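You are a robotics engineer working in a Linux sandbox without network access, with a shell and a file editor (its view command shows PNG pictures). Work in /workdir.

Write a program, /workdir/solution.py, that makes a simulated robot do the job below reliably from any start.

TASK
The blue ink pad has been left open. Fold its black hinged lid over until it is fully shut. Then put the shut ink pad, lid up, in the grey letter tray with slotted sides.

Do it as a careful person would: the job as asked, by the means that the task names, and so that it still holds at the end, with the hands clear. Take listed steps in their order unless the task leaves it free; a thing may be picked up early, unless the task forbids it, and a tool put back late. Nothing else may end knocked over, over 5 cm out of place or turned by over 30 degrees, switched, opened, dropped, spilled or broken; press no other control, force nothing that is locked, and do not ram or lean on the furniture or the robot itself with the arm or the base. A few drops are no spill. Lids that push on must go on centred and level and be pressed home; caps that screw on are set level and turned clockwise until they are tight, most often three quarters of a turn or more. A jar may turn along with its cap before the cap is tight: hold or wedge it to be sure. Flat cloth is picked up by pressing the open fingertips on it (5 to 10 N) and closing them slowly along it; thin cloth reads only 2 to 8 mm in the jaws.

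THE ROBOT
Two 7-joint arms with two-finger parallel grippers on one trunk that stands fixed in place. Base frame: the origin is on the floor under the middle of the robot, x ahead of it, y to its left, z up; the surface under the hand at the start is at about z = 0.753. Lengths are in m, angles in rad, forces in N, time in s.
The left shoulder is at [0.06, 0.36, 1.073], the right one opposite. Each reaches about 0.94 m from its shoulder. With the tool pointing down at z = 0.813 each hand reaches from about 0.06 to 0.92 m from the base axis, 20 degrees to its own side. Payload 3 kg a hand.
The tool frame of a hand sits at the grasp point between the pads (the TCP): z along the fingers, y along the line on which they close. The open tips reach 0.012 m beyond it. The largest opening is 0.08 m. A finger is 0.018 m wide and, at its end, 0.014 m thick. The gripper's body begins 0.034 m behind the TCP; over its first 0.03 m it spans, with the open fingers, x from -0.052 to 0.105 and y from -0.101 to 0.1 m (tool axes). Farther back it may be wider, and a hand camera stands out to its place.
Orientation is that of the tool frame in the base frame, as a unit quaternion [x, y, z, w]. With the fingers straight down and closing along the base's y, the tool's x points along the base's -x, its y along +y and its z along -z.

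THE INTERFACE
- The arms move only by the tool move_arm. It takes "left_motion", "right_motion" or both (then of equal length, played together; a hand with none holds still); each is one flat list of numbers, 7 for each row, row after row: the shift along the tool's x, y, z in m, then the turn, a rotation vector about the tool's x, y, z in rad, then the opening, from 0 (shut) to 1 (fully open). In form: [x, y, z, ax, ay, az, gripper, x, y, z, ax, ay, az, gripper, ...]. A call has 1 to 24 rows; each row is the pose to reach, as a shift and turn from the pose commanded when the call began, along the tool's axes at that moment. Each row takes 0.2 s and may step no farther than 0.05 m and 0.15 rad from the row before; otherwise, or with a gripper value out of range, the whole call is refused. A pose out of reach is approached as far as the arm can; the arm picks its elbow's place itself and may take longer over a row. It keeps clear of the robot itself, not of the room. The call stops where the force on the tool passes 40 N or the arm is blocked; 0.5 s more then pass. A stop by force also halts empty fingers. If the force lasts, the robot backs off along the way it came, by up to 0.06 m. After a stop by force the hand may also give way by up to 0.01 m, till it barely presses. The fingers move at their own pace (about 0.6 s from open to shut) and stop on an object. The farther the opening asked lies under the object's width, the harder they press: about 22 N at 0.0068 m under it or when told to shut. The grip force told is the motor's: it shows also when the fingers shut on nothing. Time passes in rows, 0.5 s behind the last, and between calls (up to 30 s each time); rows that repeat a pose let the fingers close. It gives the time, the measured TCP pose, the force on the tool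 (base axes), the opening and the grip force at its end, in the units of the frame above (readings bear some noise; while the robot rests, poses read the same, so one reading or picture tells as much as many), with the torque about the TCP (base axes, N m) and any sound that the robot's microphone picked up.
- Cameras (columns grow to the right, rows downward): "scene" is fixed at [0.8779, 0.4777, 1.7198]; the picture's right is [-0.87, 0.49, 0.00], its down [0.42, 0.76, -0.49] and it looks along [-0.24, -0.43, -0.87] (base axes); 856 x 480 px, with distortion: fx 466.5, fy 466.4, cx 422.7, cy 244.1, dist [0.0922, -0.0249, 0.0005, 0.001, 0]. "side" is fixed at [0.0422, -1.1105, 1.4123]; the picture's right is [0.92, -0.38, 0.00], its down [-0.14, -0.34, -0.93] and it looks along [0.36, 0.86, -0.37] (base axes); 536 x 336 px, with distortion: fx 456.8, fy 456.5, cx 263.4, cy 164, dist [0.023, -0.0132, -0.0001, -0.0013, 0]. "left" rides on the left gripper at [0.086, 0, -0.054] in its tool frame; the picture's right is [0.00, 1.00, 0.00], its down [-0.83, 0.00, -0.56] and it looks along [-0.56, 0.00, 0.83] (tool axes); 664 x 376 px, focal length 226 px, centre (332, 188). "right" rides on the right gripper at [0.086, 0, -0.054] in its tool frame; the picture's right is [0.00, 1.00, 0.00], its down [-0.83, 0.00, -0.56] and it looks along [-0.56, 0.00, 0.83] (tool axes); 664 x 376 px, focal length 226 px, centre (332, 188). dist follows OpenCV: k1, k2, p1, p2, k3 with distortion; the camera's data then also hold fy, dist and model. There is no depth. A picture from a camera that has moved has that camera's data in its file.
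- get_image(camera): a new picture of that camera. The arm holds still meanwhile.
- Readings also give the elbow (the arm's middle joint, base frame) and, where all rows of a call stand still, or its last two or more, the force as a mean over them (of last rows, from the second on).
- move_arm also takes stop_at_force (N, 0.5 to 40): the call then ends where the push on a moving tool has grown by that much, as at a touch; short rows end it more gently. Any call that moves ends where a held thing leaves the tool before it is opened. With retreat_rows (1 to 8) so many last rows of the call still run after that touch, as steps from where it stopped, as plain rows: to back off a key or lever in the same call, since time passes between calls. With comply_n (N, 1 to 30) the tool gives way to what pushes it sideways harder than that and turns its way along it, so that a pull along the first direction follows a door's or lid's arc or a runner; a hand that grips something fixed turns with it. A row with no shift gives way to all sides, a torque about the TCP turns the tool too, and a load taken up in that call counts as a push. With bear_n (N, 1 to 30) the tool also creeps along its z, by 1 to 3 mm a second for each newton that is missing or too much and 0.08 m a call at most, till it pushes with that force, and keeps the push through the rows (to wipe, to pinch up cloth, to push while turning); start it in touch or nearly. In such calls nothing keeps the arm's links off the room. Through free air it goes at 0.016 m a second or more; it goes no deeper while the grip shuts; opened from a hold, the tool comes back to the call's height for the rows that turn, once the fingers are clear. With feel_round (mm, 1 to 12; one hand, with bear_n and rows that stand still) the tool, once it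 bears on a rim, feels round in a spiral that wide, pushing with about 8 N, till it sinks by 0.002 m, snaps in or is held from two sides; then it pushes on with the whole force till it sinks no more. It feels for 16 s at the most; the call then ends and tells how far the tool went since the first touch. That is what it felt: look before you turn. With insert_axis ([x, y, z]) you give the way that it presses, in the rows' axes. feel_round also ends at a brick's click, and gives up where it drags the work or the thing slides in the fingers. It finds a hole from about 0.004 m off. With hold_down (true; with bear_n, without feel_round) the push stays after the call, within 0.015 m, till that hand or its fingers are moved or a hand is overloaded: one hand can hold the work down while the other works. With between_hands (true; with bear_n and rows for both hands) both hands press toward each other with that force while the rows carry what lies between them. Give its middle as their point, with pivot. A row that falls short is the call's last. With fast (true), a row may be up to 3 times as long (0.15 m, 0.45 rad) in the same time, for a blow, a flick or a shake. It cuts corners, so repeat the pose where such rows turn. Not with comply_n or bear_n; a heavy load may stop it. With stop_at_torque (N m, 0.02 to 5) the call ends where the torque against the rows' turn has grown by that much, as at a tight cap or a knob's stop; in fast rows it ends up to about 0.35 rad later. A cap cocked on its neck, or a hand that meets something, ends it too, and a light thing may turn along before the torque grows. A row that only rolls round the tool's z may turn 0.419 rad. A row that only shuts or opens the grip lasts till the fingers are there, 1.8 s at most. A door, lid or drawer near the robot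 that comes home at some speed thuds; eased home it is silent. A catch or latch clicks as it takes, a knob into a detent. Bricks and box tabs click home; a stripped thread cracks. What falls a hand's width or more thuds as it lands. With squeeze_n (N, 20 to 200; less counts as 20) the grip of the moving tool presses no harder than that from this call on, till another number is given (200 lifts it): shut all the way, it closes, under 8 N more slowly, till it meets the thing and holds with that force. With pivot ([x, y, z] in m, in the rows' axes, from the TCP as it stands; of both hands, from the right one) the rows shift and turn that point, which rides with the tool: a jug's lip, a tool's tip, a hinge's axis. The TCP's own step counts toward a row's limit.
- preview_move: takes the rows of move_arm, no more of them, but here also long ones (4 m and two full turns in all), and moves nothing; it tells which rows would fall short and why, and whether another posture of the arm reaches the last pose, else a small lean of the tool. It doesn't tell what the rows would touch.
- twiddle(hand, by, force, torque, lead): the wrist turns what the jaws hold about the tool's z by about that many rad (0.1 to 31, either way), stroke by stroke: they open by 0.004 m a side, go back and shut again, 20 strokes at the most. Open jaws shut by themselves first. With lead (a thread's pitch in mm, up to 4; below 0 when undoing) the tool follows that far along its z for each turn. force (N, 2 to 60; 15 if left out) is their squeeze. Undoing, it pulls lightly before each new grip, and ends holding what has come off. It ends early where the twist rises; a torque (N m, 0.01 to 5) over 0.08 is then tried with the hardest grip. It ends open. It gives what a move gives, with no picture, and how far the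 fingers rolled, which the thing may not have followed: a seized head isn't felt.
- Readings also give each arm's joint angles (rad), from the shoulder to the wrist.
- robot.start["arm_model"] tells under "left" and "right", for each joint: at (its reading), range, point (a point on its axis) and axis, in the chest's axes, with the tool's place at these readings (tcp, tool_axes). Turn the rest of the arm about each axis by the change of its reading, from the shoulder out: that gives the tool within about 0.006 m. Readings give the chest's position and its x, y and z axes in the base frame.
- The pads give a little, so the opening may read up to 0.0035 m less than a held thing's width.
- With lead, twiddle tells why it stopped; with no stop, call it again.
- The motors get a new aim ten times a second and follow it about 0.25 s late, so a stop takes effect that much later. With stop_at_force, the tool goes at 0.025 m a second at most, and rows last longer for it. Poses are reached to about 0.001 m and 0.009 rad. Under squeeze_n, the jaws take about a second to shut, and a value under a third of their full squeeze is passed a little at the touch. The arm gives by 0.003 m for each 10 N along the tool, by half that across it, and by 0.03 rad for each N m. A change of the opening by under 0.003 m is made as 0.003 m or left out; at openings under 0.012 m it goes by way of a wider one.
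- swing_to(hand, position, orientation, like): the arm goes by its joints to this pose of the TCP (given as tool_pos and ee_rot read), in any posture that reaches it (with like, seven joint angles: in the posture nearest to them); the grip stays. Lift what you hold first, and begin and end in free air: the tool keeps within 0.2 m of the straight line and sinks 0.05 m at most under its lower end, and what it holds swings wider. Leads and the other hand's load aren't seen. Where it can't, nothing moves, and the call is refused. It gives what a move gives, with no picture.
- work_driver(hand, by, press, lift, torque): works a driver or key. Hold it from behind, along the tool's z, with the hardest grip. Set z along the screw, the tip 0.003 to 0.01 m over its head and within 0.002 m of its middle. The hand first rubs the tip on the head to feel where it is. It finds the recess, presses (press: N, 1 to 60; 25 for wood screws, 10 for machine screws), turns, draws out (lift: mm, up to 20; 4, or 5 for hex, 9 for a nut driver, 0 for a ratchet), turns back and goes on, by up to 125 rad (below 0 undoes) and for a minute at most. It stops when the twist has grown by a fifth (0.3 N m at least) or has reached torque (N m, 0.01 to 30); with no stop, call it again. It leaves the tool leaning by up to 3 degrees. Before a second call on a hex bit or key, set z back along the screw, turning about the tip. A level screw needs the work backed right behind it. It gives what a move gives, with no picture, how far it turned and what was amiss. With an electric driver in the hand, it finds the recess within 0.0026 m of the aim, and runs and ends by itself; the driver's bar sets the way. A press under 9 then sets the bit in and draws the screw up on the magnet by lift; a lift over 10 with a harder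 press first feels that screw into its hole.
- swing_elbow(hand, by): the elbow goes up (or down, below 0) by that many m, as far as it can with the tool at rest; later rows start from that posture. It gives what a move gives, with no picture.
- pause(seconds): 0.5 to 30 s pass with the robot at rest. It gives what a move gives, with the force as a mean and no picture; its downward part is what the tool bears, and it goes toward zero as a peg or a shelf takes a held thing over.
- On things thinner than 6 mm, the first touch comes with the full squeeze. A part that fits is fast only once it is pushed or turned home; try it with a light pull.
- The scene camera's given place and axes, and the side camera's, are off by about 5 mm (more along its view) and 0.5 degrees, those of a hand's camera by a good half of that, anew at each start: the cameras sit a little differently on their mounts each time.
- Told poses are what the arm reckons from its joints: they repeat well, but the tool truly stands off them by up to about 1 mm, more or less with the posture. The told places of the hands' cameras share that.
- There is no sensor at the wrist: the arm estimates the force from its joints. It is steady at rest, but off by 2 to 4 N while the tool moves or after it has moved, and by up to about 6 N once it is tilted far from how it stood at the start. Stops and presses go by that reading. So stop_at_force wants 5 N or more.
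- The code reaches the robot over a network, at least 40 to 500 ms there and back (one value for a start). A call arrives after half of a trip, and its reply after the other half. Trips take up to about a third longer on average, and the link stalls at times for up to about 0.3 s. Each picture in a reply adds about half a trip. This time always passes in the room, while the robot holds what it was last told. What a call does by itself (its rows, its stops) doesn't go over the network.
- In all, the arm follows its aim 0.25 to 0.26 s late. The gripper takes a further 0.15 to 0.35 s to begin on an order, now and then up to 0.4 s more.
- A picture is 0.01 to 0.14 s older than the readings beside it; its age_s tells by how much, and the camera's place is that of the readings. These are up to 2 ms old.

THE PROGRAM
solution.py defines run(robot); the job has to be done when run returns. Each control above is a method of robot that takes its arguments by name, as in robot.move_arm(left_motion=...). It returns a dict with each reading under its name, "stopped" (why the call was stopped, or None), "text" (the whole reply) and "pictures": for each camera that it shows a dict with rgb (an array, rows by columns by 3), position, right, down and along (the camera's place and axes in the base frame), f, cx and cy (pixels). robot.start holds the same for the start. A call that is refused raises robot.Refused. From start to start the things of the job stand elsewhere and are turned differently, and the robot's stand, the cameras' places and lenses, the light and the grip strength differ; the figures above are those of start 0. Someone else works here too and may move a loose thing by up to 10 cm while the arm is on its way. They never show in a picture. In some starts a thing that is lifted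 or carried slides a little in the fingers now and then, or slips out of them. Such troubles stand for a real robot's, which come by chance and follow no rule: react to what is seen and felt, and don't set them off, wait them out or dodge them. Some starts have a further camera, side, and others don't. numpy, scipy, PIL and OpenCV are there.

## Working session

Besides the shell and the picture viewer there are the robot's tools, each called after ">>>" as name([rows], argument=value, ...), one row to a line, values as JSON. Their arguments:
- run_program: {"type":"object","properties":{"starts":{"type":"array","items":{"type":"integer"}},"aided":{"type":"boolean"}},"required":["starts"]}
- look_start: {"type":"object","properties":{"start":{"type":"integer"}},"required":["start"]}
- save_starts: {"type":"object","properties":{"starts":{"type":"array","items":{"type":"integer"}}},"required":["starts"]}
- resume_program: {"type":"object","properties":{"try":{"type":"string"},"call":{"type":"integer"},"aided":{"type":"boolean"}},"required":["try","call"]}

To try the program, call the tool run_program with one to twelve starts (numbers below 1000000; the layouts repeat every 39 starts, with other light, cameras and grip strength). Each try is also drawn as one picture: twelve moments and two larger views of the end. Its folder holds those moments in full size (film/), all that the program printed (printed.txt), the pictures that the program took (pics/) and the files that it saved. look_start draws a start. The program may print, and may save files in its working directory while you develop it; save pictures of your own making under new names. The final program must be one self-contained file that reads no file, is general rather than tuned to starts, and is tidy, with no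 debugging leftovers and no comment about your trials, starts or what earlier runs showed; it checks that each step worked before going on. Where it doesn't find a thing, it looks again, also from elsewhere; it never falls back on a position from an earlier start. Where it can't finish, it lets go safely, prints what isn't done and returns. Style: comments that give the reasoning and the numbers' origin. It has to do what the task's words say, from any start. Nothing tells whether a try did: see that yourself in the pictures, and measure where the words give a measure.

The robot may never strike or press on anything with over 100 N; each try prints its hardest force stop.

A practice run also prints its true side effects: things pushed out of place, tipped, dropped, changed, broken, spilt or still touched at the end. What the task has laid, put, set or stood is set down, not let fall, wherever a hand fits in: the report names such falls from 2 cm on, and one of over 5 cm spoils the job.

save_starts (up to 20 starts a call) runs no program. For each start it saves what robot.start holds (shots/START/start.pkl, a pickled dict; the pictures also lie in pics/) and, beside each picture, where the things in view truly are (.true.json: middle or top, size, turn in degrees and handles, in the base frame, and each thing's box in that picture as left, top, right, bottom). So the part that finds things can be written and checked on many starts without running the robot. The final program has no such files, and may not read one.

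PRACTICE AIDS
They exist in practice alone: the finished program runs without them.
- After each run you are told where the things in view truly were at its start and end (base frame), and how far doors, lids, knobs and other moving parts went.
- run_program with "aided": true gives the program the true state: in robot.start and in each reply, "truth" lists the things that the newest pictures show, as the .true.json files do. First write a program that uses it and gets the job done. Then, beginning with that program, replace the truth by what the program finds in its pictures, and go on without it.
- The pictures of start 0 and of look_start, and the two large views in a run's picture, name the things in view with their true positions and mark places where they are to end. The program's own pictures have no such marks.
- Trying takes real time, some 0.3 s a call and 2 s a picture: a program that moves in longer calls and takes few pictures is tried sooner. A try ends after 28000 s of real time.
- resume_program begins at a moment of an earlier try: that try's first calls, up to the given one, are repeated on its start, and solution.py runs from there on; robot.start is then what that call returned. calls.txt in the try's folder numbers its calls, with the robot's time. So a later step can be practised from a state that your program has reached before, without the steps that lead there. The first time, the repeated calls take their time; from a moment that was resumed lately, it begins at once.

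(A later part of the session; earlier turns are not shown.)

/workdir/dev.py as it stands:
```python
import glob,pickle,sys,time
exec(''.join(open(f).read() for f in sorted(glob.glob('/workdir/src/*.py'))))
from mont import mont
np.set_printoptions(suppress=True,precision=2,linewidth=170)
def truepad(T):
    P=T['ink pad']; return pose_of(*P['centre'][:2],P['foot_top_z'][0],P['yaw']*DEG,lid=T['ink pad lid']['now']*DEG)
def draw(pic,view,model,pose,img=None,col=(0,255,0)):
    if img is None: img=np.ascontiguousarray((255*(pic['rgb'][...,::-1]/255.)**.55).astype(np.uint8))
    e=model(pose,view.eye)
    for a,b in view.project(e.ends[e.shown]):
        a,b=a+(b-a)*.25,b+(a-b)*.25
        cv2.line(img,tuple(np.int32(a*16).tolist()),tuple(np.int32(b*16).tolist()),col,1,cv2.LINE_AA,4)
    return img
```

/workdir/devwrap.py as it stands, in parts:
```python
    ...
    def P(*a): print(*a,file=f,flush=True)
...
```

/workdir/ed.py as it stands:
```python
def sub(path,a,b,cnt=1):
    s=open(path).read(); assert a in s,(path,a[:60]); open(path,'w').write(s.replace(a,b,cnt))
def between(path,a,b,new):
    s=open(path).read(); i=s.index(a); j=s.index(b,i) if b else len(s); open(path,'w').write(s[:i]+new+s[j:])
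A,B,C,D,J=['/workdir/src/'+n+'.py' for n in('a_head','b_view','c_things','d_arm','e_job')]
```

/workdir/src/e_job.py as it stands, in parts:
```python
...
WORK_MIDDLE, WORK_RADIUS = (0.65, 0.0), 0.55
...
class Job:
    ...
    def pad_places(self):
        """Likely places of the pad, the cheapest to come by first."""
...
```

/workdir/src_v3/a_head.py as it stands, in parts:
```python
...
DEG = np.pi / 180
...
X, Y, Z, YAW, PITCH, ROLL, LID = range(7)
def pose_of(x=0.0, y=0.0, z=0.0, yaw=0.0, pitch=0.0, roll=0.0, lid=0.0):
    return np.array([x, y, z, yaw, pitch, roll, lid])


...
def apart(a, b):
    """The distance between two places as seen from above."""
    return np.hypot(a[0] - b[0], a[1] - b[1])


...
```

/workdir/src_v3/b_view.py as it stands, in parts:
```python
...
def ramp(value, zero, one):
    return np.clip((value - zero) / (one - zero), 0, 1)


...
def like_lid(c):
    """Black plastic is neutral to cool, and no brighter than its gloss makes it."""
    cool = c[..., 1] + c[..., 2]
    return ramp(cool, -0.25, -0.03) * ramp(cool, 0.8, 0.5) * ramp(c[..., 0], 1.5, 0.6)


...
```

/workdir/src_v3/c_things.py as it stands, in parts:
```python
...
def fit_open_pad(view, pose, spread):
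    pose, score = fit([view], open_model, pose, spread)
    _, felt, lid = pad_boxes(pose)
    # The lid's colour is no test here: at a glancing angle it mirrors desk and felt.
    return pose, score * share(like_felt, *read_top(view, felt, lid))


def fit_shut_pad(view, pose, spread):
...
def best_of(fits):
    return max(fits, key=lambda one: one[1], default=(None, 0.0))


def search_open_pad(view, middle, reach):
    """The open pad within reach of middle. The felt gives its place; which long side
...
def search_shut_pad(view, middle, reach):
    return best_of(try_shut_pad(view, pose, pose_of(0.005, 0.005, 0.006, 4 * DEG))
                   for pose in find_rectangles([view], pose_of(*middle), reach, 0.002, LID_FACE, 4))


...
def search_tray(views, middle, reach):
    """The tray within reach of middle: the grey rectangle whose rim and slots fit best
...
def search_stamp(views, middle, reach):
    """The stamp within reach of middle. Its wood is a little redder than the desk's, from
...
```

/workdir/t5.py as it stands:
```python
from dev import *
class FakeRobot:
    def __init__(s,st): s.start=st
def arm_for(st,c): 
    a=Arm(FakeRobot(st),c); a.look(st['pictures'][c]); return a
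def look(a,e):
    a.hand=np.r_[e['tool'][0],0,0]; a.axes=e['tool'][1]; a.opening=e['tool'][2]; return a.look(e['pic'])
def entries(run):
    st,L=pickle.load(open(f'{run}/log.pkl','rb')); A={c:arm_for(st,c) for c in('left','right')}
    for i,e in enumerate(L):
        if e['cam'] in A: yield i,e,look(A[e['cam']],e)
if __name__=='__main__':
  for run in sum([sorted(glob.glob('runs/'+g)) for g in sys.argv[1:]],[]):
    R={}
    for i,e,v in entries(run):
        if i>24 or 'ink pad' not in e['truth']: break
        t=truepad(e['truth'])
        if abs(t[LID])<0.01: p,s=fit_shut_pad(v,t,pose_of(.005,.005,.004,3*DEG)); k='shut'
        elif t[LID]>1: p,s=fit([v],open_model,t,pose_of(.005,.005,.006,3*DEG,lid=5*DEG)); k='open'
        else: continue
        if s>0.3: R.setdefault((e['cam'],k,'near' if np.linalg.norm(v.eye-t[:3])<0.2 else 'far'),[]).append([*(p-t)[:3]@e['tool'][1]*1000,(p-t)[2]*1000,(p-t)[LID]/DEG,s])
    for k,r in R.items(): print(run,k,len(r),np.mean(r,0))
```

```bash
cd /workdir && python3 - <<'EOF'
from ed import *
between(B,'def like_lid','SEARCH = ','''def like_lid(c):
    """Black plastic is neutral to cool, and no brighter than its gloss makes it."""
    cool = c[..., 1] + c[..., 2]
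    return ramp(abs(cool - 0.25), 0.6, 0.35) * ramp(c[..., 0], 1.5, 0.6)


def like_tray(c):
    """The tray's grey has log(B/R) of 0.2, which light and camera shift by up to 0.25,
    and log(B/G) about 0.1 over log(G/R), which they hardly change."""
    cool, tint = c[..., 1] + c[..., 2], c[..., 1] - c[..., 2]
    return ramp(abs(cool - 0.2), 0.42, 0.24) * ramp(abs(tint - 0.1), 0.2, 0.1) * ramp(abs(c[..., 0] - 0.2), 1.6, 0.9)


''')
EOF
cat > t28.py <<'EOF'
from t5 import *
from multiprocessing import Pool
import copy as cp
def cast(pic,k,rng):
    p=dict(pic); x=pic['rgb']*np.exp(k*np.array([-.14,0,.10]))*(0.6 if k else 1)+rng.normal(size=pic['rgb'].shape)*(2 if k else 0)
    p['rgb']=np.clip(x,0,255).astype(np.uint8); return p
def job(a):
    run,k=a; rng=np.random.default_rng(0)
    st,L=pickle.load(open(f'runs/{run}/log.pkl','rb')); st=dict(st); st['pictures']={c:cast(p,k,rng) for c,p in st['pictures'].items()}
    j=Job(FakeRobot(st)); A={a.name:a for a in j.arms}; T=L[0]['truth']; o=f'{run[4:]} {k:+d}: '
    tt=pose_of(*T['letter tray']['top'],T['letter tray']['yaw']*DEG); t=truepad(T); e=lambda r,t:'%.2f'%r[1]+('' if r[0] is not None and apart(r[0],t)<.015 else 'X')
    d=[apart(p,t) for p in j.pad_places()]; o+='pad#%d'%next((i for i,x in enumerate(d) if x<.12),-1)
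    o+=' tray '+e(best_of(search_tray(j.first_views,np.r_[WORK_MIDDLE,t[2]],WORK_RADIUS)[1:]),tt)
    for i,en in enumerate(L[:5]+L[-2:]):
        if en['cam'] not in A: continue
        en=dict(en,pic=cast(en['pic'],k,rng)); v=look(A[en['cam']],en); t=truepad(en['truth']); by=en['by']
        if i==0: o+=' notray '+e(best_of(search_tray([v],t[:3],.25)),tt)+' stamp '+e(search_stamp([*j.first_views,v],np.r_[(t+tt)[:2]/2,t[2]],.25),T['rubber stamp']['centre'])
        if 'find_pad' in by: o+=' o'+e(search_open_pad(v,t[:3],.16),t) if t[LID]>.1 else ' s'+e(search_shut_pad(v,t[:3],.16),t)
        elif 'confirm_pad' in by: o+=' co'+e(fit_open_pad(v,t,pose_of(.004,.004,.004,.05,lid=.06)),t) if t[LID]>.1 else ' cs'+e(fit_shut_pad(v,t,pose_of(.005,.005,.004,.05)),t)
        elif 'seek_tray' in by and i==1: o+=' seek'+e(best_of(search_tray([v],tt[:3],.25)),tt)
    return o
if __name__=='__main__':
    cv2.setNumThreads(1)
    with Pool(2) as P: print('\n'.join(P.map(job,[('020_start86',0),('020_start133',0)]+[(r,k) for r in('017_start64','017_start58','017_start55','017_start40','013_start2','013_start7','013_start12') for k in(-1,1)],1)))
EOF
time OMP_NUM_THREADS=1 python3 t28.py
```

```text
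start86 +0: pad#0 tray 0.61 notray 0.10X stamp 0.55 o0.54 seek0.63 s0.55 cs0.55
start133 +0: pad#0 tray 0.59 notray 0.06X stamp 0.47X o0.62 seek0.68 co0.67 co0.48 s0.52 s0.47 cs0.53
start64 -1: pad#0 tray 0.34X notray 0.08X stamp 0.45 o0.64 co0.71 co0.59 s0.62 cs0.46 s0.62
start64 +1: pad#0 tray 0.58 notray 0.14X stamp 0.45 o0.63 co0.71 co0.57 s0.61 cs0.51 s0.62
start58 -1: pad#0 tray 0.44 notray 0.00X stamp 0.45X o0.61 co0.70 co0.58 s0.59 cs0.46 s0.41
start58 +1: pad#0 tray 0.64 notray 0.09X stamp 0.52X o0.60 co0.70 co0.57 s0.59 cs0.49 s0.50
start55 -1: pad#0 tray 0.49 notray 0.00X stamp 0.52 o0.64 co0.72 co0.57 s0.52 cs0.52 s0.62
start55 +1: pad#0 tray 0.64 notray 0.13X stamp 0.52 o0.64 co0.72 co0.56 s0.57 cs0.55 s0.64
start40 -1: pad#0 tray 0.49 notray 0.02X stamp 0.52 o0.60 co0.67 co0.76 s0.57 cs0.61 s0.50
start40 +1: pad#0 tray 0.56 notray 0.09X stamp 0.52 o0.60 co0.68 co0.75 s0.58 cs0.60 s0.59
start2 -1: pad#0 tray 0.49 notray 0.03X stamp 0.51 o0.55 co0.73 co0.61 s0.53 cs0.57 s0.63
start2 +1: pad#0 tray 0.64 notray 0.12X stamp 0.52 o0.55 co0.74 co0.62 s0.54 cs0.66 s0.66
start7 -1: pad#0 tray 0.64 notray 0.03X stamp 0.55 o0.56 co0.72 co0.55 s0.55 cs0.50 s0.64
start7 +1: pad#0 tray 0.58 notray 0.13X stamp 0.55 o0.55 co0.71 co0.55 s0.55 cs0.57 s0.65
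start12 -1: pad#0 tray 0.46 notray 0.00X stamp 0.57 o0.58 co0.68 co0.64 s0.60 cs0.58 s0.63
start12 +1: pad#0 tray 0.64 notray 0.17X stamp 0.56 o0.57 co0.68 co0.62 s0.60 cs0.64 s0.65
real	1m47.493s
user	3m23.304s
sys	0m2.091s
```

```bash
cd /workdir && grep -n -E 'plan|pick_up|!!' -A1 runs/020_start100/out.txt | cut -c1-200 | head -14; sed -n 11,20p runs/020_start100/calls.txt; grep -E '^1[0-6] ' runs/020_start100/out.txt | cut -c1-220
```

```text
29:>> plan_move
30:<< plan left tilt 33 ahead 0.00 (0.8523 0.2143 0.7752 9.3 33.0) True
31:>> pick_up
32-18 55.7 move_ l [0.3689, -0.1839, 0.893] F [-0.5, -0.8, -2.7] 0.0799 q [0.298, 0.674, 0.958, 1.986, -1.4, 1.063, -1.051] []
--
41:!! put_in_tray TypeError("_inj.<locals>.car() got an unexpected keyword argument 'step'")
42-25 67.8 move_ l [0.3671, -0.1831, 0.866] F [0.1, -1.5, -4.4] 0.0718 q [0.335, 0.716, 0.913, 1.983, -1.449, 1.049, -1.004] []
11 42.4 s move_arm
12 44.5 s move_arm
13 44.6 s get_image
14 48.0 s move_arm
15 48.9 s move_arm
16 50.6 s move_arm
17 50.7 s get_image
18 55.7 s move_arm
19 57.4 s move_arm
20 57.5 s get_image
10 39.4 move_ l [0.3685, -0.1943, 0.7887] F [0.4, 0.0, -0.2] 0.0021 q [0.681, 0.733, 0.394, 1.85, -0.438, 0.646, -0.192] ['stopped in row 18 (left hand): the force on the tool changed by as muc']
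11 42.4 move_ l [0.3682, -0.1937, 0.7854] F [0.8, -0.3, 0.4] 0.002 q [0.682, 0.737, 0.391, 1.85, -0.44, 0.642, -0.19] ['heard: click', 'stopped in row 12 (left hand): the force on the tool changed by as muc']
12 44.5 move_ l [0.3681, -0.2214, 0.9254] F [-1.4, 0.9, -1.8] 0.0799 q [0.777, 0.675, 0.436, 1.491, -0.38, 1.302, -0.215] []
13 PIC 3 left TRUE [0.367, -0.183] z0.755 y3.0 t0 lid-0.0
14 48.0 move_ l [0.2506, -0.2615, 0.9257] F [-0.6, 0.2, -2.7] 0.0799 q [0.607, 0.859, 0.939, 1.491, -0.691, 1.426, 0.136] []
15 48.9 move_ l [0.2502, -0.2615, 0.9262] F [-0.9, 2.2, -1.3] 0.0799 q [0.607, 0.859, 0.939, 1.491, -0.689, 1.426, 0.136] []
16 50.6 move_ l [0.3686, -0.2208, 0.9256] F [-1.2, 0.7, -3.1] 0.0799 q [0.456, 0.857, 0.909, 1.466, -0.716, 1.428, -0.047] []
```

```bash
cd /workdir && wc -l src/*.py && cat build.sh
```

```text
   86 src/a_head.py
  254 src/b_view.py
  230 src/c_things.py
  192 src/d_arm.py
  633 src/e_job.py
 1395 total
#!/bin/bash
cd /workdir; cat src/*.py > solution.py; [ "$1" = dev ] && cat devwrap.py $2 >> solution.py; python3 -c "import solution" && wc -l solution.py
```

```bash
cd /workdir && cat src/a_head.py src/b_view.py
```

```text
"""Fold the ink pad's lid shut, then put the pad, lid up, in the letter tray.

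The pad and the tray are found by fitting their outlines to the pictures. The
fingertips sweep the lid round its hinge and press it home. The shut pad is then
taken by its long sides and set down on the tray's floor by touch. Each round of
the main loop starts from a fresh look, so a pad that was moved, or that slipped
out of the fingers, is simply taken up again from where it now lies.

Units are m, rad and N, in the base frame unless said otherwise.
"""
from collections import namedtuple
from copy import copy
from itertools import chain, product

import cv2
import numpy as np
from scipy import ndimage
from scipy.spatial.transform import Rotation

UP = np.array([0.0, 0.0, 1.0])
DEG = np.pi / 180

# The desk's top as specified; it is good to 0.01 m and only seeds the search.
DESK_GUESS = 0.75

# The ink pad's measured shape. Its x runs along the hinge, its y towards the
# hinge, and its origin is the middle of its underside.
PAD_SIZE = np.array([0.110, 0.072])
FELT_SIZE = np.array([0.100, 0.062])
FELT_TOP = 0.014
HINGE = np.array([0.0, 0.037, 0.0096])
LID_LENGTH = 0.073                      # from the hinge to the free edge
SHUT_TOP = 0.0172
LID_DEPTH = SHUT_TOP - HINGE[2]

# The tray's measured shape. Its x runs across it, from one slotted wall to the other,
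# and its y from the open end, which has only a low lip, to the back wall.
TRAY_SIZE = np.array([0.255, 0.345])    # over the rim
TRAY_WALL = 0.0055
TRAY_FLOOR, TRAY_LIP, TRAY_RIM = 0.004, 0.011, 0.065
SLOTS = np.linspace(-0.1255, 0.1365, 12)    # their middles along the wall
SLOT_WIDTH, SLOT_LOW, SLOT_HIGH = 0.011, 0.018, 0.050

# The rubber stamp, the one tall and tippy thing among the papers: a block with a knob.
STAMP_BLOCK = np.array([0.062, 0.028, 0.020])
KNOB_HEIGHT, KNOB_RADIUS = 0.063, 0.015

# A thing's pose is an array of these seven numbers; LID is the lid's opening angle.
X, Y, Z, YAW, PITCH, ROLL, LID = range(7)


def pose_of(x=0.0, y=0.0, z=0.0, yaw=0.0, pitch=0.0, roll=0.0, lid=0.0):
    return np.array([x, y, z, yaw, pitch, roll, lid])


def axes_of(pose):
    return Rotation.from_euler("ZYX", pose[YAW:LID]).as_matrix()


def turned_round(pose):
    """The same shut pad, counted from its other end."""
    return pose_of(*pose[:3], pose[YAW] + np.pi, -pose[PITCH], -pose[ROLL])


def heading(angle):
    return np.array([np.cos(angle), np.sin(angle), 0.0])


def bearing(vector):
    return np.arctan2(vector[1], vector[0])


def wrap(angle, period=2 * np.pi):
    return (angle + period / 2) % period - period / 2


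def apart(a, b):
    """The distance between two places as seen from above."""
    return np.hypot(a[0] - b[0], a[1] - b[1])


def level_grid(middle, reach, cell):
    line = np.arange(-reach, reach, cell)
    return middle[:3] + np.dstack(np.meshgrid(line, line, [0.0]))


# ---------------------------------------------------------------------------
# Pictures and outline fitting
# ---------------------------------------------------------------------------

class Box(namedtuple("Box", "middle axes half")):
    def entry(self, eye, points):
        """Where the sight line to each point enters the box (1 at the point), or inf."""
        origin = (eye - self.middle) @ self.axes
        way = (points - eye) @ self.axes + 1e-12
        a, b = (-np.asarray(self.half) - origin) / way, (self.half - origin) / way
        near, far = np.minimum(a, b).max(-1), np.maximum(a, b).min(-1)
        return np.where((near < far) & (far > 0), near, np.inf)

    def outline(self, eye):
        """The edges in pieces of about 2 cm, and which lie on the outline seen from eye."""
        half, local_eye = np.asarray(self.half), (eye - self.middle) @ self.axes
        ends, shown = [], []
        for k, s, t in product(range(3), (-1, 1), (-1, 1)):
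            i, j = (k + 1) % 3, (k + 2) % 3
            count = round(half[k] / 0.01 - 0.4)
            line = np.zeros((count + 1, 3))
            line[:, k] = np.linspace(-half[k], half[k], count + 1)
            line[:, i], line[:, j] = s * half[i], t * half[j]
            ends += zip(line[:-1], line[1:])
            shown += [(s * local_eye[i] > half[i]) != (t * local_eye[j] > half[j])] * count
        return self.middle + np.array(ends) @ self.axes.T, np.array(shown)


class View:
    """A picture with its camera.

    Pixels are kept as log brightness, log(blue/green) and log(green/red): a shadow,
    however deep, changes the last two little, and a step in any of them does not
    depend on the exposure.
    """

    def __init__(self, picture):
        self.eye = np.array(picture["position"], float)
        self.axes = np.array([picture["right"], picture["down"], picture["along"]], float)
        self.focal = np.array([picture["f"], picture.get("fy", picture["f"])])
        self.centre = np.array([picture["cx"], picture["cy"]]) - 0.5
        self.dist = picture.get("dist")
        # The offset of 3 grey levels keeps the grain in black areas from dominating.
        rgb = cv2.GaussianBlur(np.asarray(picture["rgb"], np.float32), (0, 0), 0.6) + 3
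        light = rgb.mean(2)
        self.pixels = np.log(np.dstack([light / np.median(light), rgb[..., 2] / rgb[..., 1],
                                        rgb[..., 1] / rgb[..., 0]]))
        self.clear = np.ones(light.shape, np.float32)

    def project(self, points):
        """Column and row of each point; far outside the picture if it is behind the camera."""
        q = (points - self.eye) @ self.axes.T
        depth = np.maximum(q[..., 2], 1e-3)
        x, y = q[..., 0] / depth, q[..., 1] / depth
        if self.dist is not None:
            k1, k2, p1, p2, k3 = self.dist
            r = np.minimum(x * x + y * y, 2.0)      # the polynomial folds back beyond this
            gain = 1 + r * (k1 + r * (k2 + r * k3))
            x, y = (x * gain + 2 * p1 * x * y + p2 * (r + 2 * x * x),
                    y * gain + 2 * p2 * x * y + p1 * (r + 2 * y * y))
        return np.clip(np.stack([x, y], -1) * self.focal + self.centre, -9999, 9999)

    def read(self, at):
        """The colours at a 2-D array of picture places, and whether each is in sight."""
        at = at.astype(np.float32)
        colours = cv2.remap(self.pixels, at, None, cv2.INTER_LINEAR,
                            borderMode=cv2.BORDER_REPLICATE)
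        return colours, cv2.remap(self.clear, at, None, cv2.INTER_LINEAR) > 0.99

    def hide(self, boxes):
        """Mark what these boxes cover as out of sight (hand cameras: no distortion)."""
        rows, columns = np.indices(self.clear.shape)
        flat = (np.dstack([columns, rows]) - self.centre) / self.focal
        points = self.eye + np.dstack([flat, np.ones(rows.shape)]) @ self.axes
        for box in boxes:
            self.clear[np.isfinite(box.entry(self.eye, points))] = 0


# Kinds of edge: how much it counts that the inner side is darker, lighter, bluer,
# cooler or warmer than the outer. Colour steps are small, so they weigh more.
BLACK_EDGE = (1.0, 0.4, 0.0, 2.0, 0.3)
FELT_EDGE = (0.0, 0.0, 2.0, 0.0, 0.0)
GREY_EDGE = (0.6, 1.0, 0.0, 2.0, 0.0)
SLOT_EDGE = (1.0, 0.0, 0.0, 0.0, 2.0)
SEAM_EDGE = (1.0, 0.0, 0.0, 0.0, 0.0)
WOOD_EDGE = (0.4, 1.0, 0.0, 0.0, 2.0)

# Pieces of a thing's edges: their two ends, a point on their inner side, their
# kind, and whether the camera can see them.
Edges = namedtuple("Edges", "ends inner kind shown")


def edges_of(ends, inner, kind, shown=True):
    count = len(ends)
    return Edges(np.asarray(ends), np.broadcast_to(inner, (count, 3)),
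                 np.broadcast_to(kind, (count, 5)), np.broadcast_to(shown, count))


def joined(parts):
    return Edges(*map(np.concatenate, zip(*parts)))


def contrast(step, kind):
    """The strength of a colour step (inner minus outer) for this kind of edge."""
    light, blue, cool = step[..., 0], step[..., 1], step[..., 1] + step[..., 2]
    terms = (-light, light, blue, cool, -cool)
    return np.sqrt(sum((w * np.maximum(t, 0)) ** 2 for w, t in zip(kind, terms)))


def saturate(strength):
    """Into 0..1, so that many faint pieces of edge count for more than one glaring one."""
    return strength / (strength + 0.25)


def ramp(value, zero, one):
    return np.clip((value - zero) / (one - zero), 0, 1)


def like_felt(c):
    """Ink blue has log(B/G) over 0.5; sky blue and teal differ by their log(G/R)."""
    return ramp(c[..., 1], 0.25, 0.45) * ramp(c[..., 1] - c[..., 2], 0.1, 0.3)


def like_lid(c):
    """Black plastic is neutral to cool, and no brighter than its gloss makes it."""
    cool = c[..., 1] + c[..., 2]
    return ramp(abs(cool - 0.25), 0.6, 0.35) * ramp(c[..., 0], 1.5, 0.6)


def like_tray(c):
    """The tray's grey has log(B/R) of 0.2, which light and camera shift by up to 0.25,
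    and log(B/G) about 0.1 over log(G/R), which they hardly change."""
    cool, tint = c[..., 1] + c[..., 2], c[..., 1] - c[..., 2]
    return ramp(abs(cool - 0.2), 0.42, 0.24) * ramp(abs(tint - 0.1), 0.2, 0.1) * ramp(abs(c[..., 0] - 0.2), 1.6, 0.9)


SEARCH = np.arange(-40, 40.1, 0.5)      # px across an edge in which it is looked for


def edge_profiles(view, model, pose, spread):
    """For each piece of edge in sight: how edge-like the picture is at each offset
    across it, and how far each spread in the pose moves it that way, in px."""
    edges = model(pose, view.eye)
    ends = view.project(edges.ends)
    middle, run = ends.mean(1), ends[:, 1] - ends[:, 0]
    length = np.linalg.norm(run, axis=1)
    use = edges.shown & view.read(ends)[1].all(1) & (length > 2)
    if not use.any():
        return np.zeros((0, len(SEARCH))), np.zeros((0, np.count_nonzero(spread)))
    middle, run = middle[use], run[use]
    normal = run[:, ::-1] * (1, -1) / length[use, None]
    normal *= np.sign(((view.project(edges.inner[use]) - middle) * normal).sum(1))[:, None]

    across = middle[:, None] + SEARCH[:, None] * normal[:, None]
    reads = [view.read(across + t * run[:, None]) for t in np.linspace(-0.45, 0.45, 13)]
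    colours = np.mean([r[0] for r in reads], 0)
    # Brightness is stepped linearly, since its log would draw a blurred edge to the dark side.
    colours[..., 0] = np.exp(colours[..., 0])
    step = ndimage.correlate1d(colours, np.array([-1, -2, -2, -1, 0, 1, 2, 2, 1]) / 6, 1)
    step[..., 0] /= 0.7 * ndimage.maximum_filter1d(colours[..., 0], 21, 1)
    strength = contrast(step, edges.kind[use].T[..., None])
    # Soft shadow borders and gloss make broad humps; keep only what is under 7 px wide.
    strength -= ndimage.grey_opening(strength, (1, 15))
    strength *= np.all([r[1] for r in reads], 0)

    moves = [((view.project(model(pose + 0.1 * change, view.eye).ends[use]).mean(1) - middle)
              * normal).sum(1) / 0.1 for change in np.diag(spread)[spread > 0]]
    return saturate(strength), np.transpose(moves)


def fit(views, model, pose, spread):
    """The pose, within about the spread of the given one, at which the model's edges
    best meet those in the pictures, and how well they do (0 to 1)."""
    pose, score, free = np.array(pose, float), 0.0, spread > 0
    draws = np.random.default_rng(0).normal(size=(1500, free.sum()))
    draws[0] = 0
    for widths in ((0.7, 0.35, 0.15, 0.05), (0.2, 0.07, 0.02)):
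        profiles, moves = map(np.concatenate,
                              zip(*(edge_profiles(v, model, pose, spread) for v in views)))
        if len(profiles) < 4:
            return pose, 0.0
        best = np.zeros(free.sum())
        for width in widths:
            # Peaks are widened to the spacing of the trial poses, so none is missed.
            slack = 1 + 2 * int(0.3 * width * np.median(np.linalg.norm(moves, axis=1)))
            table = ndimage.maximum_filter1d(profiles, slack, 1)
            trials = best + width * draws
            at = np.clip((trials @ moves.T - SEARCH[0]) / 0.5, 0, len(SEARCH) - 1.001)
            pieces, low = np.arange(len(table)), at.astype(int)
            scores = (table[pieces, low] * (1 - at % 1) + table[pieces, low + 1] * (at % 1)).mean(1)
            pick = np.argmax(scores - 0.003 * (trials ** 2).sum(1))
            best, score = trials[pick], scores[pick]
        pose[free] += best * spread[free]
    return pose, score


# A thing's rectangular top: its height, size, kind of edge, and test of the colour within.
Face = namedtuple("Face", "height size kind likeness")
FELT_FACE = Face(FELT_TOP, FELT_SIZE, FELT_EDGE, like_felt)
LID_FACE = Face(SHUT_TOP, PAD_SIZE, BLACK_EDGE, like_lid)
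RIM_FACE = Face(TRAY_RIM, TRAY_SIZE, GREY_EDGE, like_tray)


def find_rectangles(views, plane, reach, cell, face, count):
    """The best few poses for a thing with this top that stands on a plane (a pose), within
    reach of the plane's origin: edges along its four sides and the right colour within."""
    height, size, kind, likeness = face
    axes = axes_of(plane)
    line = np.arange(-reach - size.max() / 2, reach + size.max() / 2, cell)
    along, across = np.meshgrid(line, line, indexing="ij")
    cells = np.round(size / cell).astype(int)
    # Cameras disagree by up to 0.015 m on where a thing is.
    slack = np.ones((1 + 2 * round(0.012 / cell) * (len(views) > 1),) * 2, np.uint8)
    points = plane[:3] + np.dstack([along, across, np.full_like(along, height)]) @ axes.T
    maps = []
    for view in views:
        colours, clear = view.read(view.project(points))
        colours = cv2.GaussianBlur(colours, (0, 0), 0.6)
        maps.append((colours, np.float32(np.dstack([clear, clear * likeness(colours)]))))

    found = []
    for yaw in np.arange(0, 180, 4) * DEG:
        x = along * np.cos(yaw) - across * np.sin(yaw)
        y = along * np.sin(yaw) + across * np.cos(yaw)
        at = np.float32((np.dstack([y, x]) - line[0]) / cell)
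        total = 0
        for pair in maps:
            colours, cover = (cv2.remap(m, at, None, cv2.INTER_LINEAR) for m in pair)
            clear = cv2.erode(cover[..., 0], np.ones((3, 3), np.uint8))[..., None]
            sides = 0
            for axis in (0, 1):
                order = 1 - 2 * axis
                step = clear * (np.roll(colours, -1, axis) - np.roll(colours, 1, axis))
                step = cv2.blur(step, (7, 1)[::order])
                for sign in (1, -1):
                    side = cv2.blur(saturate(contrast(sign * step, kind)),
                                    (int(cells[1 - axis]), 1)[::order])
                    sides += np.sqrt(abs(np.roll(side, sign * round(cells[axis] / 2), axis)))
            inside = cv2.blur(cover[..., 1], (int(cells[1]), int(cells[0])))
            total += cv2.dilate((sides / 4) ** 2 * inside, slack) + 0.01 * sides * inside
        total[np.hypot(along, across) > reach] = 0
        peaks = np.flatnonzero((total == cv2.dilate(total, np.ones((15, 15), np.uint8)))
                               & (total > 0.03))
        found += [(total.flat[i], x.flat[i], y.flat[i], yaw) for i in peaks]

    best = []
    for one in sorted(found, reverse=True):
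        if len(best) < count and all(apart(one[1:], b[1:]) > size.min() / 3 for b in best):
            best.append(one)
    return [pose_of(*plane[:3] + axes @ (x, y, 0),
                    *Rotation.from_matrix(axes @ axes_of(pose_of(yaw=yaw))).as_euler("ZYX"))
            for _, x, y, yaw in best]
```

```bash
cd /workdir && cat src/c_things.py
```

```text
# ---------------------------------------------------------------------------
# The things in the pictures
# ---------------------------------------------------------------------------

# Edges of a fully open fingertip, in mm in the tool's frame: the seam between its black
# rubber block and its light shank (two faces), the block's two ends, and the shank's back.
FINGER_EDGES = ((SEAM_EDGE, (9, 49.7, 10), (9, 49.3, -5.1)),
                (SEAM_EDGE, (9, 49.1, -5.1), (-8.5, 48.9, -5.1)),
                (BLACK_EDGE, (9, 41, 10), (9, 49.4, 10)),
                (BLACK_EDGE, (-8.5, 40, -5.1), (-8.5, 48.9, -5.1)),
                (GREY_EDGE, (9, 53.5, 10), (9, 53.5, -4.6)))


def finger_model(pose, _eye):
    """Both fingertips, where they seem to be if the camera sits off its told place by pose[:3]."""
    return joined(edges_of([np.multiply(ends, scale) - pose[:3]],
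                           np.multiply((9, 43, -5), scale) - pose[:3], kind)
                  for scale in np.array([(1, 1, 1), (1, -1, 1)]) / 1000 for kind, *ends in FINGER_EDGES)


def pad_boxes(pose):
    """The pad's base, felt and lid."""
    axes = axes_of(pose)
    swung = axes @ Rotation.from_rotvec([-pose[LID], 0, 0]).as_matrix()
    rim = HINGE[2]
    return (Box(pose[:3] + axes[:, 2] * rim / 2, axes, np.r_[PAD_SIZE, rim] / 2),
            Box(pose[:3] + axes[:, 2] * (rim + FELT_TOP) / 2, axes,
                np.r_[FELT_SIZE, FELT_TOP - rim] / 2),
            Box(pose[:3] + axes @ HINGE + swung @ (0, -HINGE[1], LID_DEPTH / 2), swung,
                np.r_[PAD_SIZE, LID_DEPTH] / 2))


def open_model(pose, eye):
    base, felt, lid = pad_boxes(pose)
    ends, shown = felt.outline(eye)
    parts = [edges_of(ends, felt.middle, FELT_EDGE, shown & (lid.entry(eye, ends).min(1) > 1))]
    # Where black lies against black there is no edge to see.
    for box, other in ((base, lid), (lid, base)):
        ends, shown = box.outline(eye)
        alone = np.isinf(other._replace(half=other.half + 0.003).entry(eye, ends.mean(1)))
        parts.append(edges_of(ends, box.middle, BLACK_EDGE, shown & alone))
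    return joined(parts)


def shut_box(pose):
    axes = axes_of(pose)
    return Box(pose[:3] + axes[:, 2] * SHUT_TOP / 2, axes, np.r_[PAD_SIZE, SHUT_TOP] / 2)


def shut_model(pose, eye):
    box = shut_box(pose)
    ends, shown = box.outline(eye)
    return edges_of(ends, box.middle, BLACK_EDGE, shown)


def tray_floor(pose):
    return Box(pose[:3], axes_of(pose), np.r_[TRAY_SIZE / 2, TRAY_FLOOR])


def tray_model(pose, eye):
    """The outer edges of rim and lip, and the slots of a wall that is seen from within."""
    axes = axes_of(pose)
    local_eye = (eye - pose[:3]) @ axes
    half_x, half_y = TRAY_SIZE / 2
    parts = []
    for side, end_y, end_z in ((-1, 0.0015 - half_y, TRAY_LIP), (1, half_y, TRAY_RIM)):
        for line in (np.linspace((side * half_x, -half_y, TRAY_RIM), (side * half_x, half_y, TRAY_RIM), 13),
                     np.linspace((-0.1, end_y, end_z), (0.1, end_y, end_z), 13)):
            parts.append(edges_of(np.stack([line[:-1], line[1:]], 1), line[0] * UP, GREY_EDGE))
        x = side * (half_x - TRAY_WALL)
        for edge in (-SLOT_WIDTH / 2, SLOT_WIDTH / 2):
            parts.append(edges_of([[(x, y + edge, SLOT_LOW), (x, y + edge, SLOT_HIGH)] for y in SLOTS],
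                                  [(x, y, (SLOT_LOW + SLOT_HIGH) / 2) for y in SLOTS],
                                  SLOT_EDGE, side * (x - local_eye[0]) > 0.25 * local_eye[2]))
    local = joined(parts)
    return local._replace(ends=pose[:3] + local.ends @ axes.T, inner=pose[:3] + local.inner @ axes.T)


def stamp_model(pose, eye):
    block = Box(pose[:3] + STAMP_BLOCK * UP / 2, axes_of(pose), STAMP_BLOCK / 2)
    ends, shown = block.outline(eye)
    knob = pose[:3] + KNOB_HEIGHT * UP
    across = np.linalg.svd([eye - knob])[2][1:]     # two directions across the line of sight
    ring = knob + KNOB_RADIUS * np.array([heading(a)[:2] for a in np.linspace(0, 2 * np.pi, 13)]) @ across
    return joined([edges_of(ends, block.middle, WOOD_EDGE, shown),
                   edges_of(np.stack([ring[:-1], ring[1:]], 1), knob, WOOD_EDGE)])


def read_top(view, box, blind=None):
    """The colours on a grid over a box's top, and which are in sight and not behind blind."""
    grid = np.dstack(np.meshgrid(np.linspace(-0.85, 0.85, 60), np.linspace(-0.85, 0.85, 40), [1.0]))
    points = box.middle + (grid * box.half) @ box.axes.T
    colours, clear = view.read(view.project(points))
    if blind is not None:
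        clear &= blind.entry(view.eye, points) > 1
    return colours, clear


def share(likeness, colours, clear):
    """The share of the colours in sight that are as they should be; 1 where none is seen."""
    return (np.mean(likeness(colours) * clear) + 0.01) / (clear.mean() + 0.01)


def fit_open_pad(view, pose, spread):
    pose, score = fit([view], open_model, pose, spread)
    _, felt, lid = pad_boxes(pose)
    # The lid's colour is no test here: at a glancing angle it mirrors desk and felt.
    return pose, score * share(like_felt, *read_top(view, felt, lid))


def fit_shut_pad(view, pose, spread):
    pose, score = fit([view], shut_model, pose, spread)
    colours, clear = read_top(view, shut_box(pose))
    clear = ndimage.binary_erosion(clear, iterations=2)
    if clear.mean() < 0.3:
        return pose, 0.0
    # Under a lamp's glare the lid is as light as the paper slips, which are of its size.
    # But their print leaves fine marks of 0.065 or more; the camera's grain stays under 0.035.
    marks = ndimage.black_tophat(cv2.GaussianBlur(np.exp(colours[..., 0]), (0, 0), 0.7), 3)
    plain = ramp(np.percentile(marks[clear], 98), 0.075, 0.04)
    return pose, score * plain * share(like_lid, colours, clear)


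def best_of(fits):
    return max(fits, key=lambda one: one[1], default=(None, 0.0))


def search_open_pad(view, middle, reach):
    """The open pad within reach of middle. The felt gives its place; which long side
    bears the lid, and at what angle, is settled by trying them."""
    spread = pose_of(0.005, 0.005, 0.008, 4 * DEG, lid=15 * DEG)
    # An ink stain is as blue, but would fill only a fifth of the felt.
    poses = [pose for pose in find_rectangles([view], pose_of(*middle), reach, 0.002, FELT_FACE, 1)
             if share(like_felt, *read_top(view, pad_boxes(pose)[1])) > 0.45]
    return best_of(fit_open_pad(view, pose + pose_of(yaw=flip, lid=lid * DEG), spread)
                   for pose, flip, lid in product(poses, (0, np.pi), (60, 90, 120, 150)))


def try_shut_pad(view, pose, spread):
    """A fit where it is not known that the pad is there. Shadows and the tray offer two or
    three sides of a rectangle; round the pad even the weakest fifth of the outline is clear."""
    pose, score = fit_shut_pad(view, pose, spread)
    if score == 0:
        return pose, score
    pieces = edge_profiles(view, shut_model, pose, spread)[0][:, abs(SEARCH) <= 0.5].max(1)
    return pose, score * np.sqrt(ramp(np.percentile(pieces, 20), 0, 0.85 * pieces.mean() + 1e-9))


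def search_shut_pad(view, middle, reach):
    return best_of(try_shut_pad(view, pose, pose_of(0.005, 0.005, 0.006, 4 * DEG))
                   for pose in find_rectangles([view], pose_of(*middle), reach, 0.002, LID_FACE, 4))


def search_leaning_pad(view, middle, tray):
    """The shut pad near middle, leaning on either side of the slotted wall that faces the robot."""
    axes = axes_of(tray)
    x, y = -np.sign(tray[:3] @ axes[:, 0]) * TRAY_SIZE[0] / 2, (middle - tray[:3]) @ axes[:, 1]
    poses = []
    for slope, side in product(np.arange(22, 75, 12) * DEG, (-1, 1)):
        # Its foot is on the ground; its underside lies on the rim or its top end on the wall.
        run = min(TRAY_RIM / np.tan(slope), PAD_SIZE[0] * np.cos(slope))
        foot = np.array([x + side * (run + TRAY_WALL), y, 0.0])
        uphill = np.array([-side * np.cos(slope), 0.0, np.sin(slope)])
        plane = pose_of(*tray[:3] + axes @ (foot + uphill * PAD_SIZE[0] / 2), tray[YAW], side * slope)
        poses += find_rectangles([view], plane, 0.08, 0.002, LID_FACE, 1)
    grey, clear = read_top(view, tray_floor(tray))
    found = []
    for guess in poses:
        pose, score = try_shut_pad(view, guess, pose_of(0.005, 0.005, 0.006, 4 * DEG, 5 * DEG, 5 * DEG))
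        foot = pose[Z] - abs(axes_of(pose)[2, :2]) @ PAD_SIZE / 2
        if score > 0 and clear.any() and abs(foot - tray[Z]) < 0.012:
            # Black takes the same tint from light and camera as the tray's grey does. The pale
            # blue slip, whose print may be too blurred to tell it by, has 0.17 more in log(G/R).
            black, seen = read_top(view, shut_box(pose))
            found.append((pose, score * ramp(np.median(black[seen, 2]) - np.median(grey[clear, 2]), 0.14, 0.06)))
    return best_of(found)


def fit_tray(view, pose, slack):
    pose, score = fit([view], tray_model, pose, pose_of(slack, slack, 0.003, slack / 0.25))
    # A pose that puts most edges out of sight fits too easily.
    edges = tray_model(pose, view.eye)
    seen = np.sum(edges.shown & view.read(view.project(edges.ends))[1].all(1))
    return pose, score * share(like_tray, *read_top(view, tray_floor(pose))) * ramp(seen, 0, 55)


def search_tray(views, middle, reach):
    """The tray within reach of middle: the grey rectangle whose rim and slots fit best
    over all views. Returns each view's fit of it."""
    rims = find_rectangles(views, pose_of(*middle), reach, 0.006, RIM_FACE, 2)
    # A wall's foot or its row of slots can pass for the rim. That puts the rectangle
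    # some 0.05 m off, or crosswise.
    shifts = (-0.035, 0, 0.035)
    guesses = [rim + pose_of(dx, dy, yaw=quarter * np.pi / 2)
               for rim, dx, dy, quarter in product(rims, shifts, shifts, range(4))]
    poses = [best_of(fit_tray(view, guess, 0.018) for guess in guesses)[0] for view in views if guesses]
    return max(([fit_tray(view, pose, 0.01) for view in views] for pose in poses),
               key=lambda fits: sum(score for _, score in fits), default=[])


def search_stamp(views, middle, reach):
    """The stamp within reach of middle. Its wood is a little redder than the desk's, from
    block to knob; of the places where that holds, it is where its outline fits best."""
    cells, total = level_grid(middle, reach, 0.003), 0
    for view in views:
        levels = []
        for height in np.linspace(0.016, KNOB_HEIGHT, 3):
            colours, clear = view.read(view.project(cells + height * UP))
            red = cv2.GaussianBlur(-colours[..., 2], (0, 0), 1.5)
            levels.append(clear * ndimage.white_tophat(np.maximum(red, np.percentile(red, 70)), 19))
        redder = saturate(3 * np.min(levels, 0))
        total += ndimage.maximum_filter(redder, 7) + 0.1 * redder
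    total *= (total == ndimage.maximum_filter(total, 15)) & (np.linalg.norm(cells - middle, axis=2) < reach)
    found = []
    for place, yaw in product(cells.reshape(-1, 3)[np.argsort(-total, None)[:6]], np.arange(4) * np.pi / 4):
        fits = [fit([view], stamp_model, pose_of(*place, yaw), pose_of(0.01, 0.01, 0, 20 * DEG))
                for view in views]
        poses, scores = map(np.array, zip(*sorted(fits, key=lambda one: -one[1])[:2]))
        found.append((poses.mean(0), scores.mean() - 2 * apart(*poses)))
    return best_of(found)


def bare_desk(view, cells):
    """Which of a grid of points on the desk show plain wood: warm, and with no edge."""
    colours, clear = view.read(view.project(cells))
    colours = cv2.GaussianBlur(colours, (0, 0), 1)
    slope = np.hypot(*np.gradient(colours[..., 0]))
    return clear & (colours[..., 1] + colours[..., 2] < -0.1) & (colours[..., 0] < 0.8) & (slope < 0.08)
```

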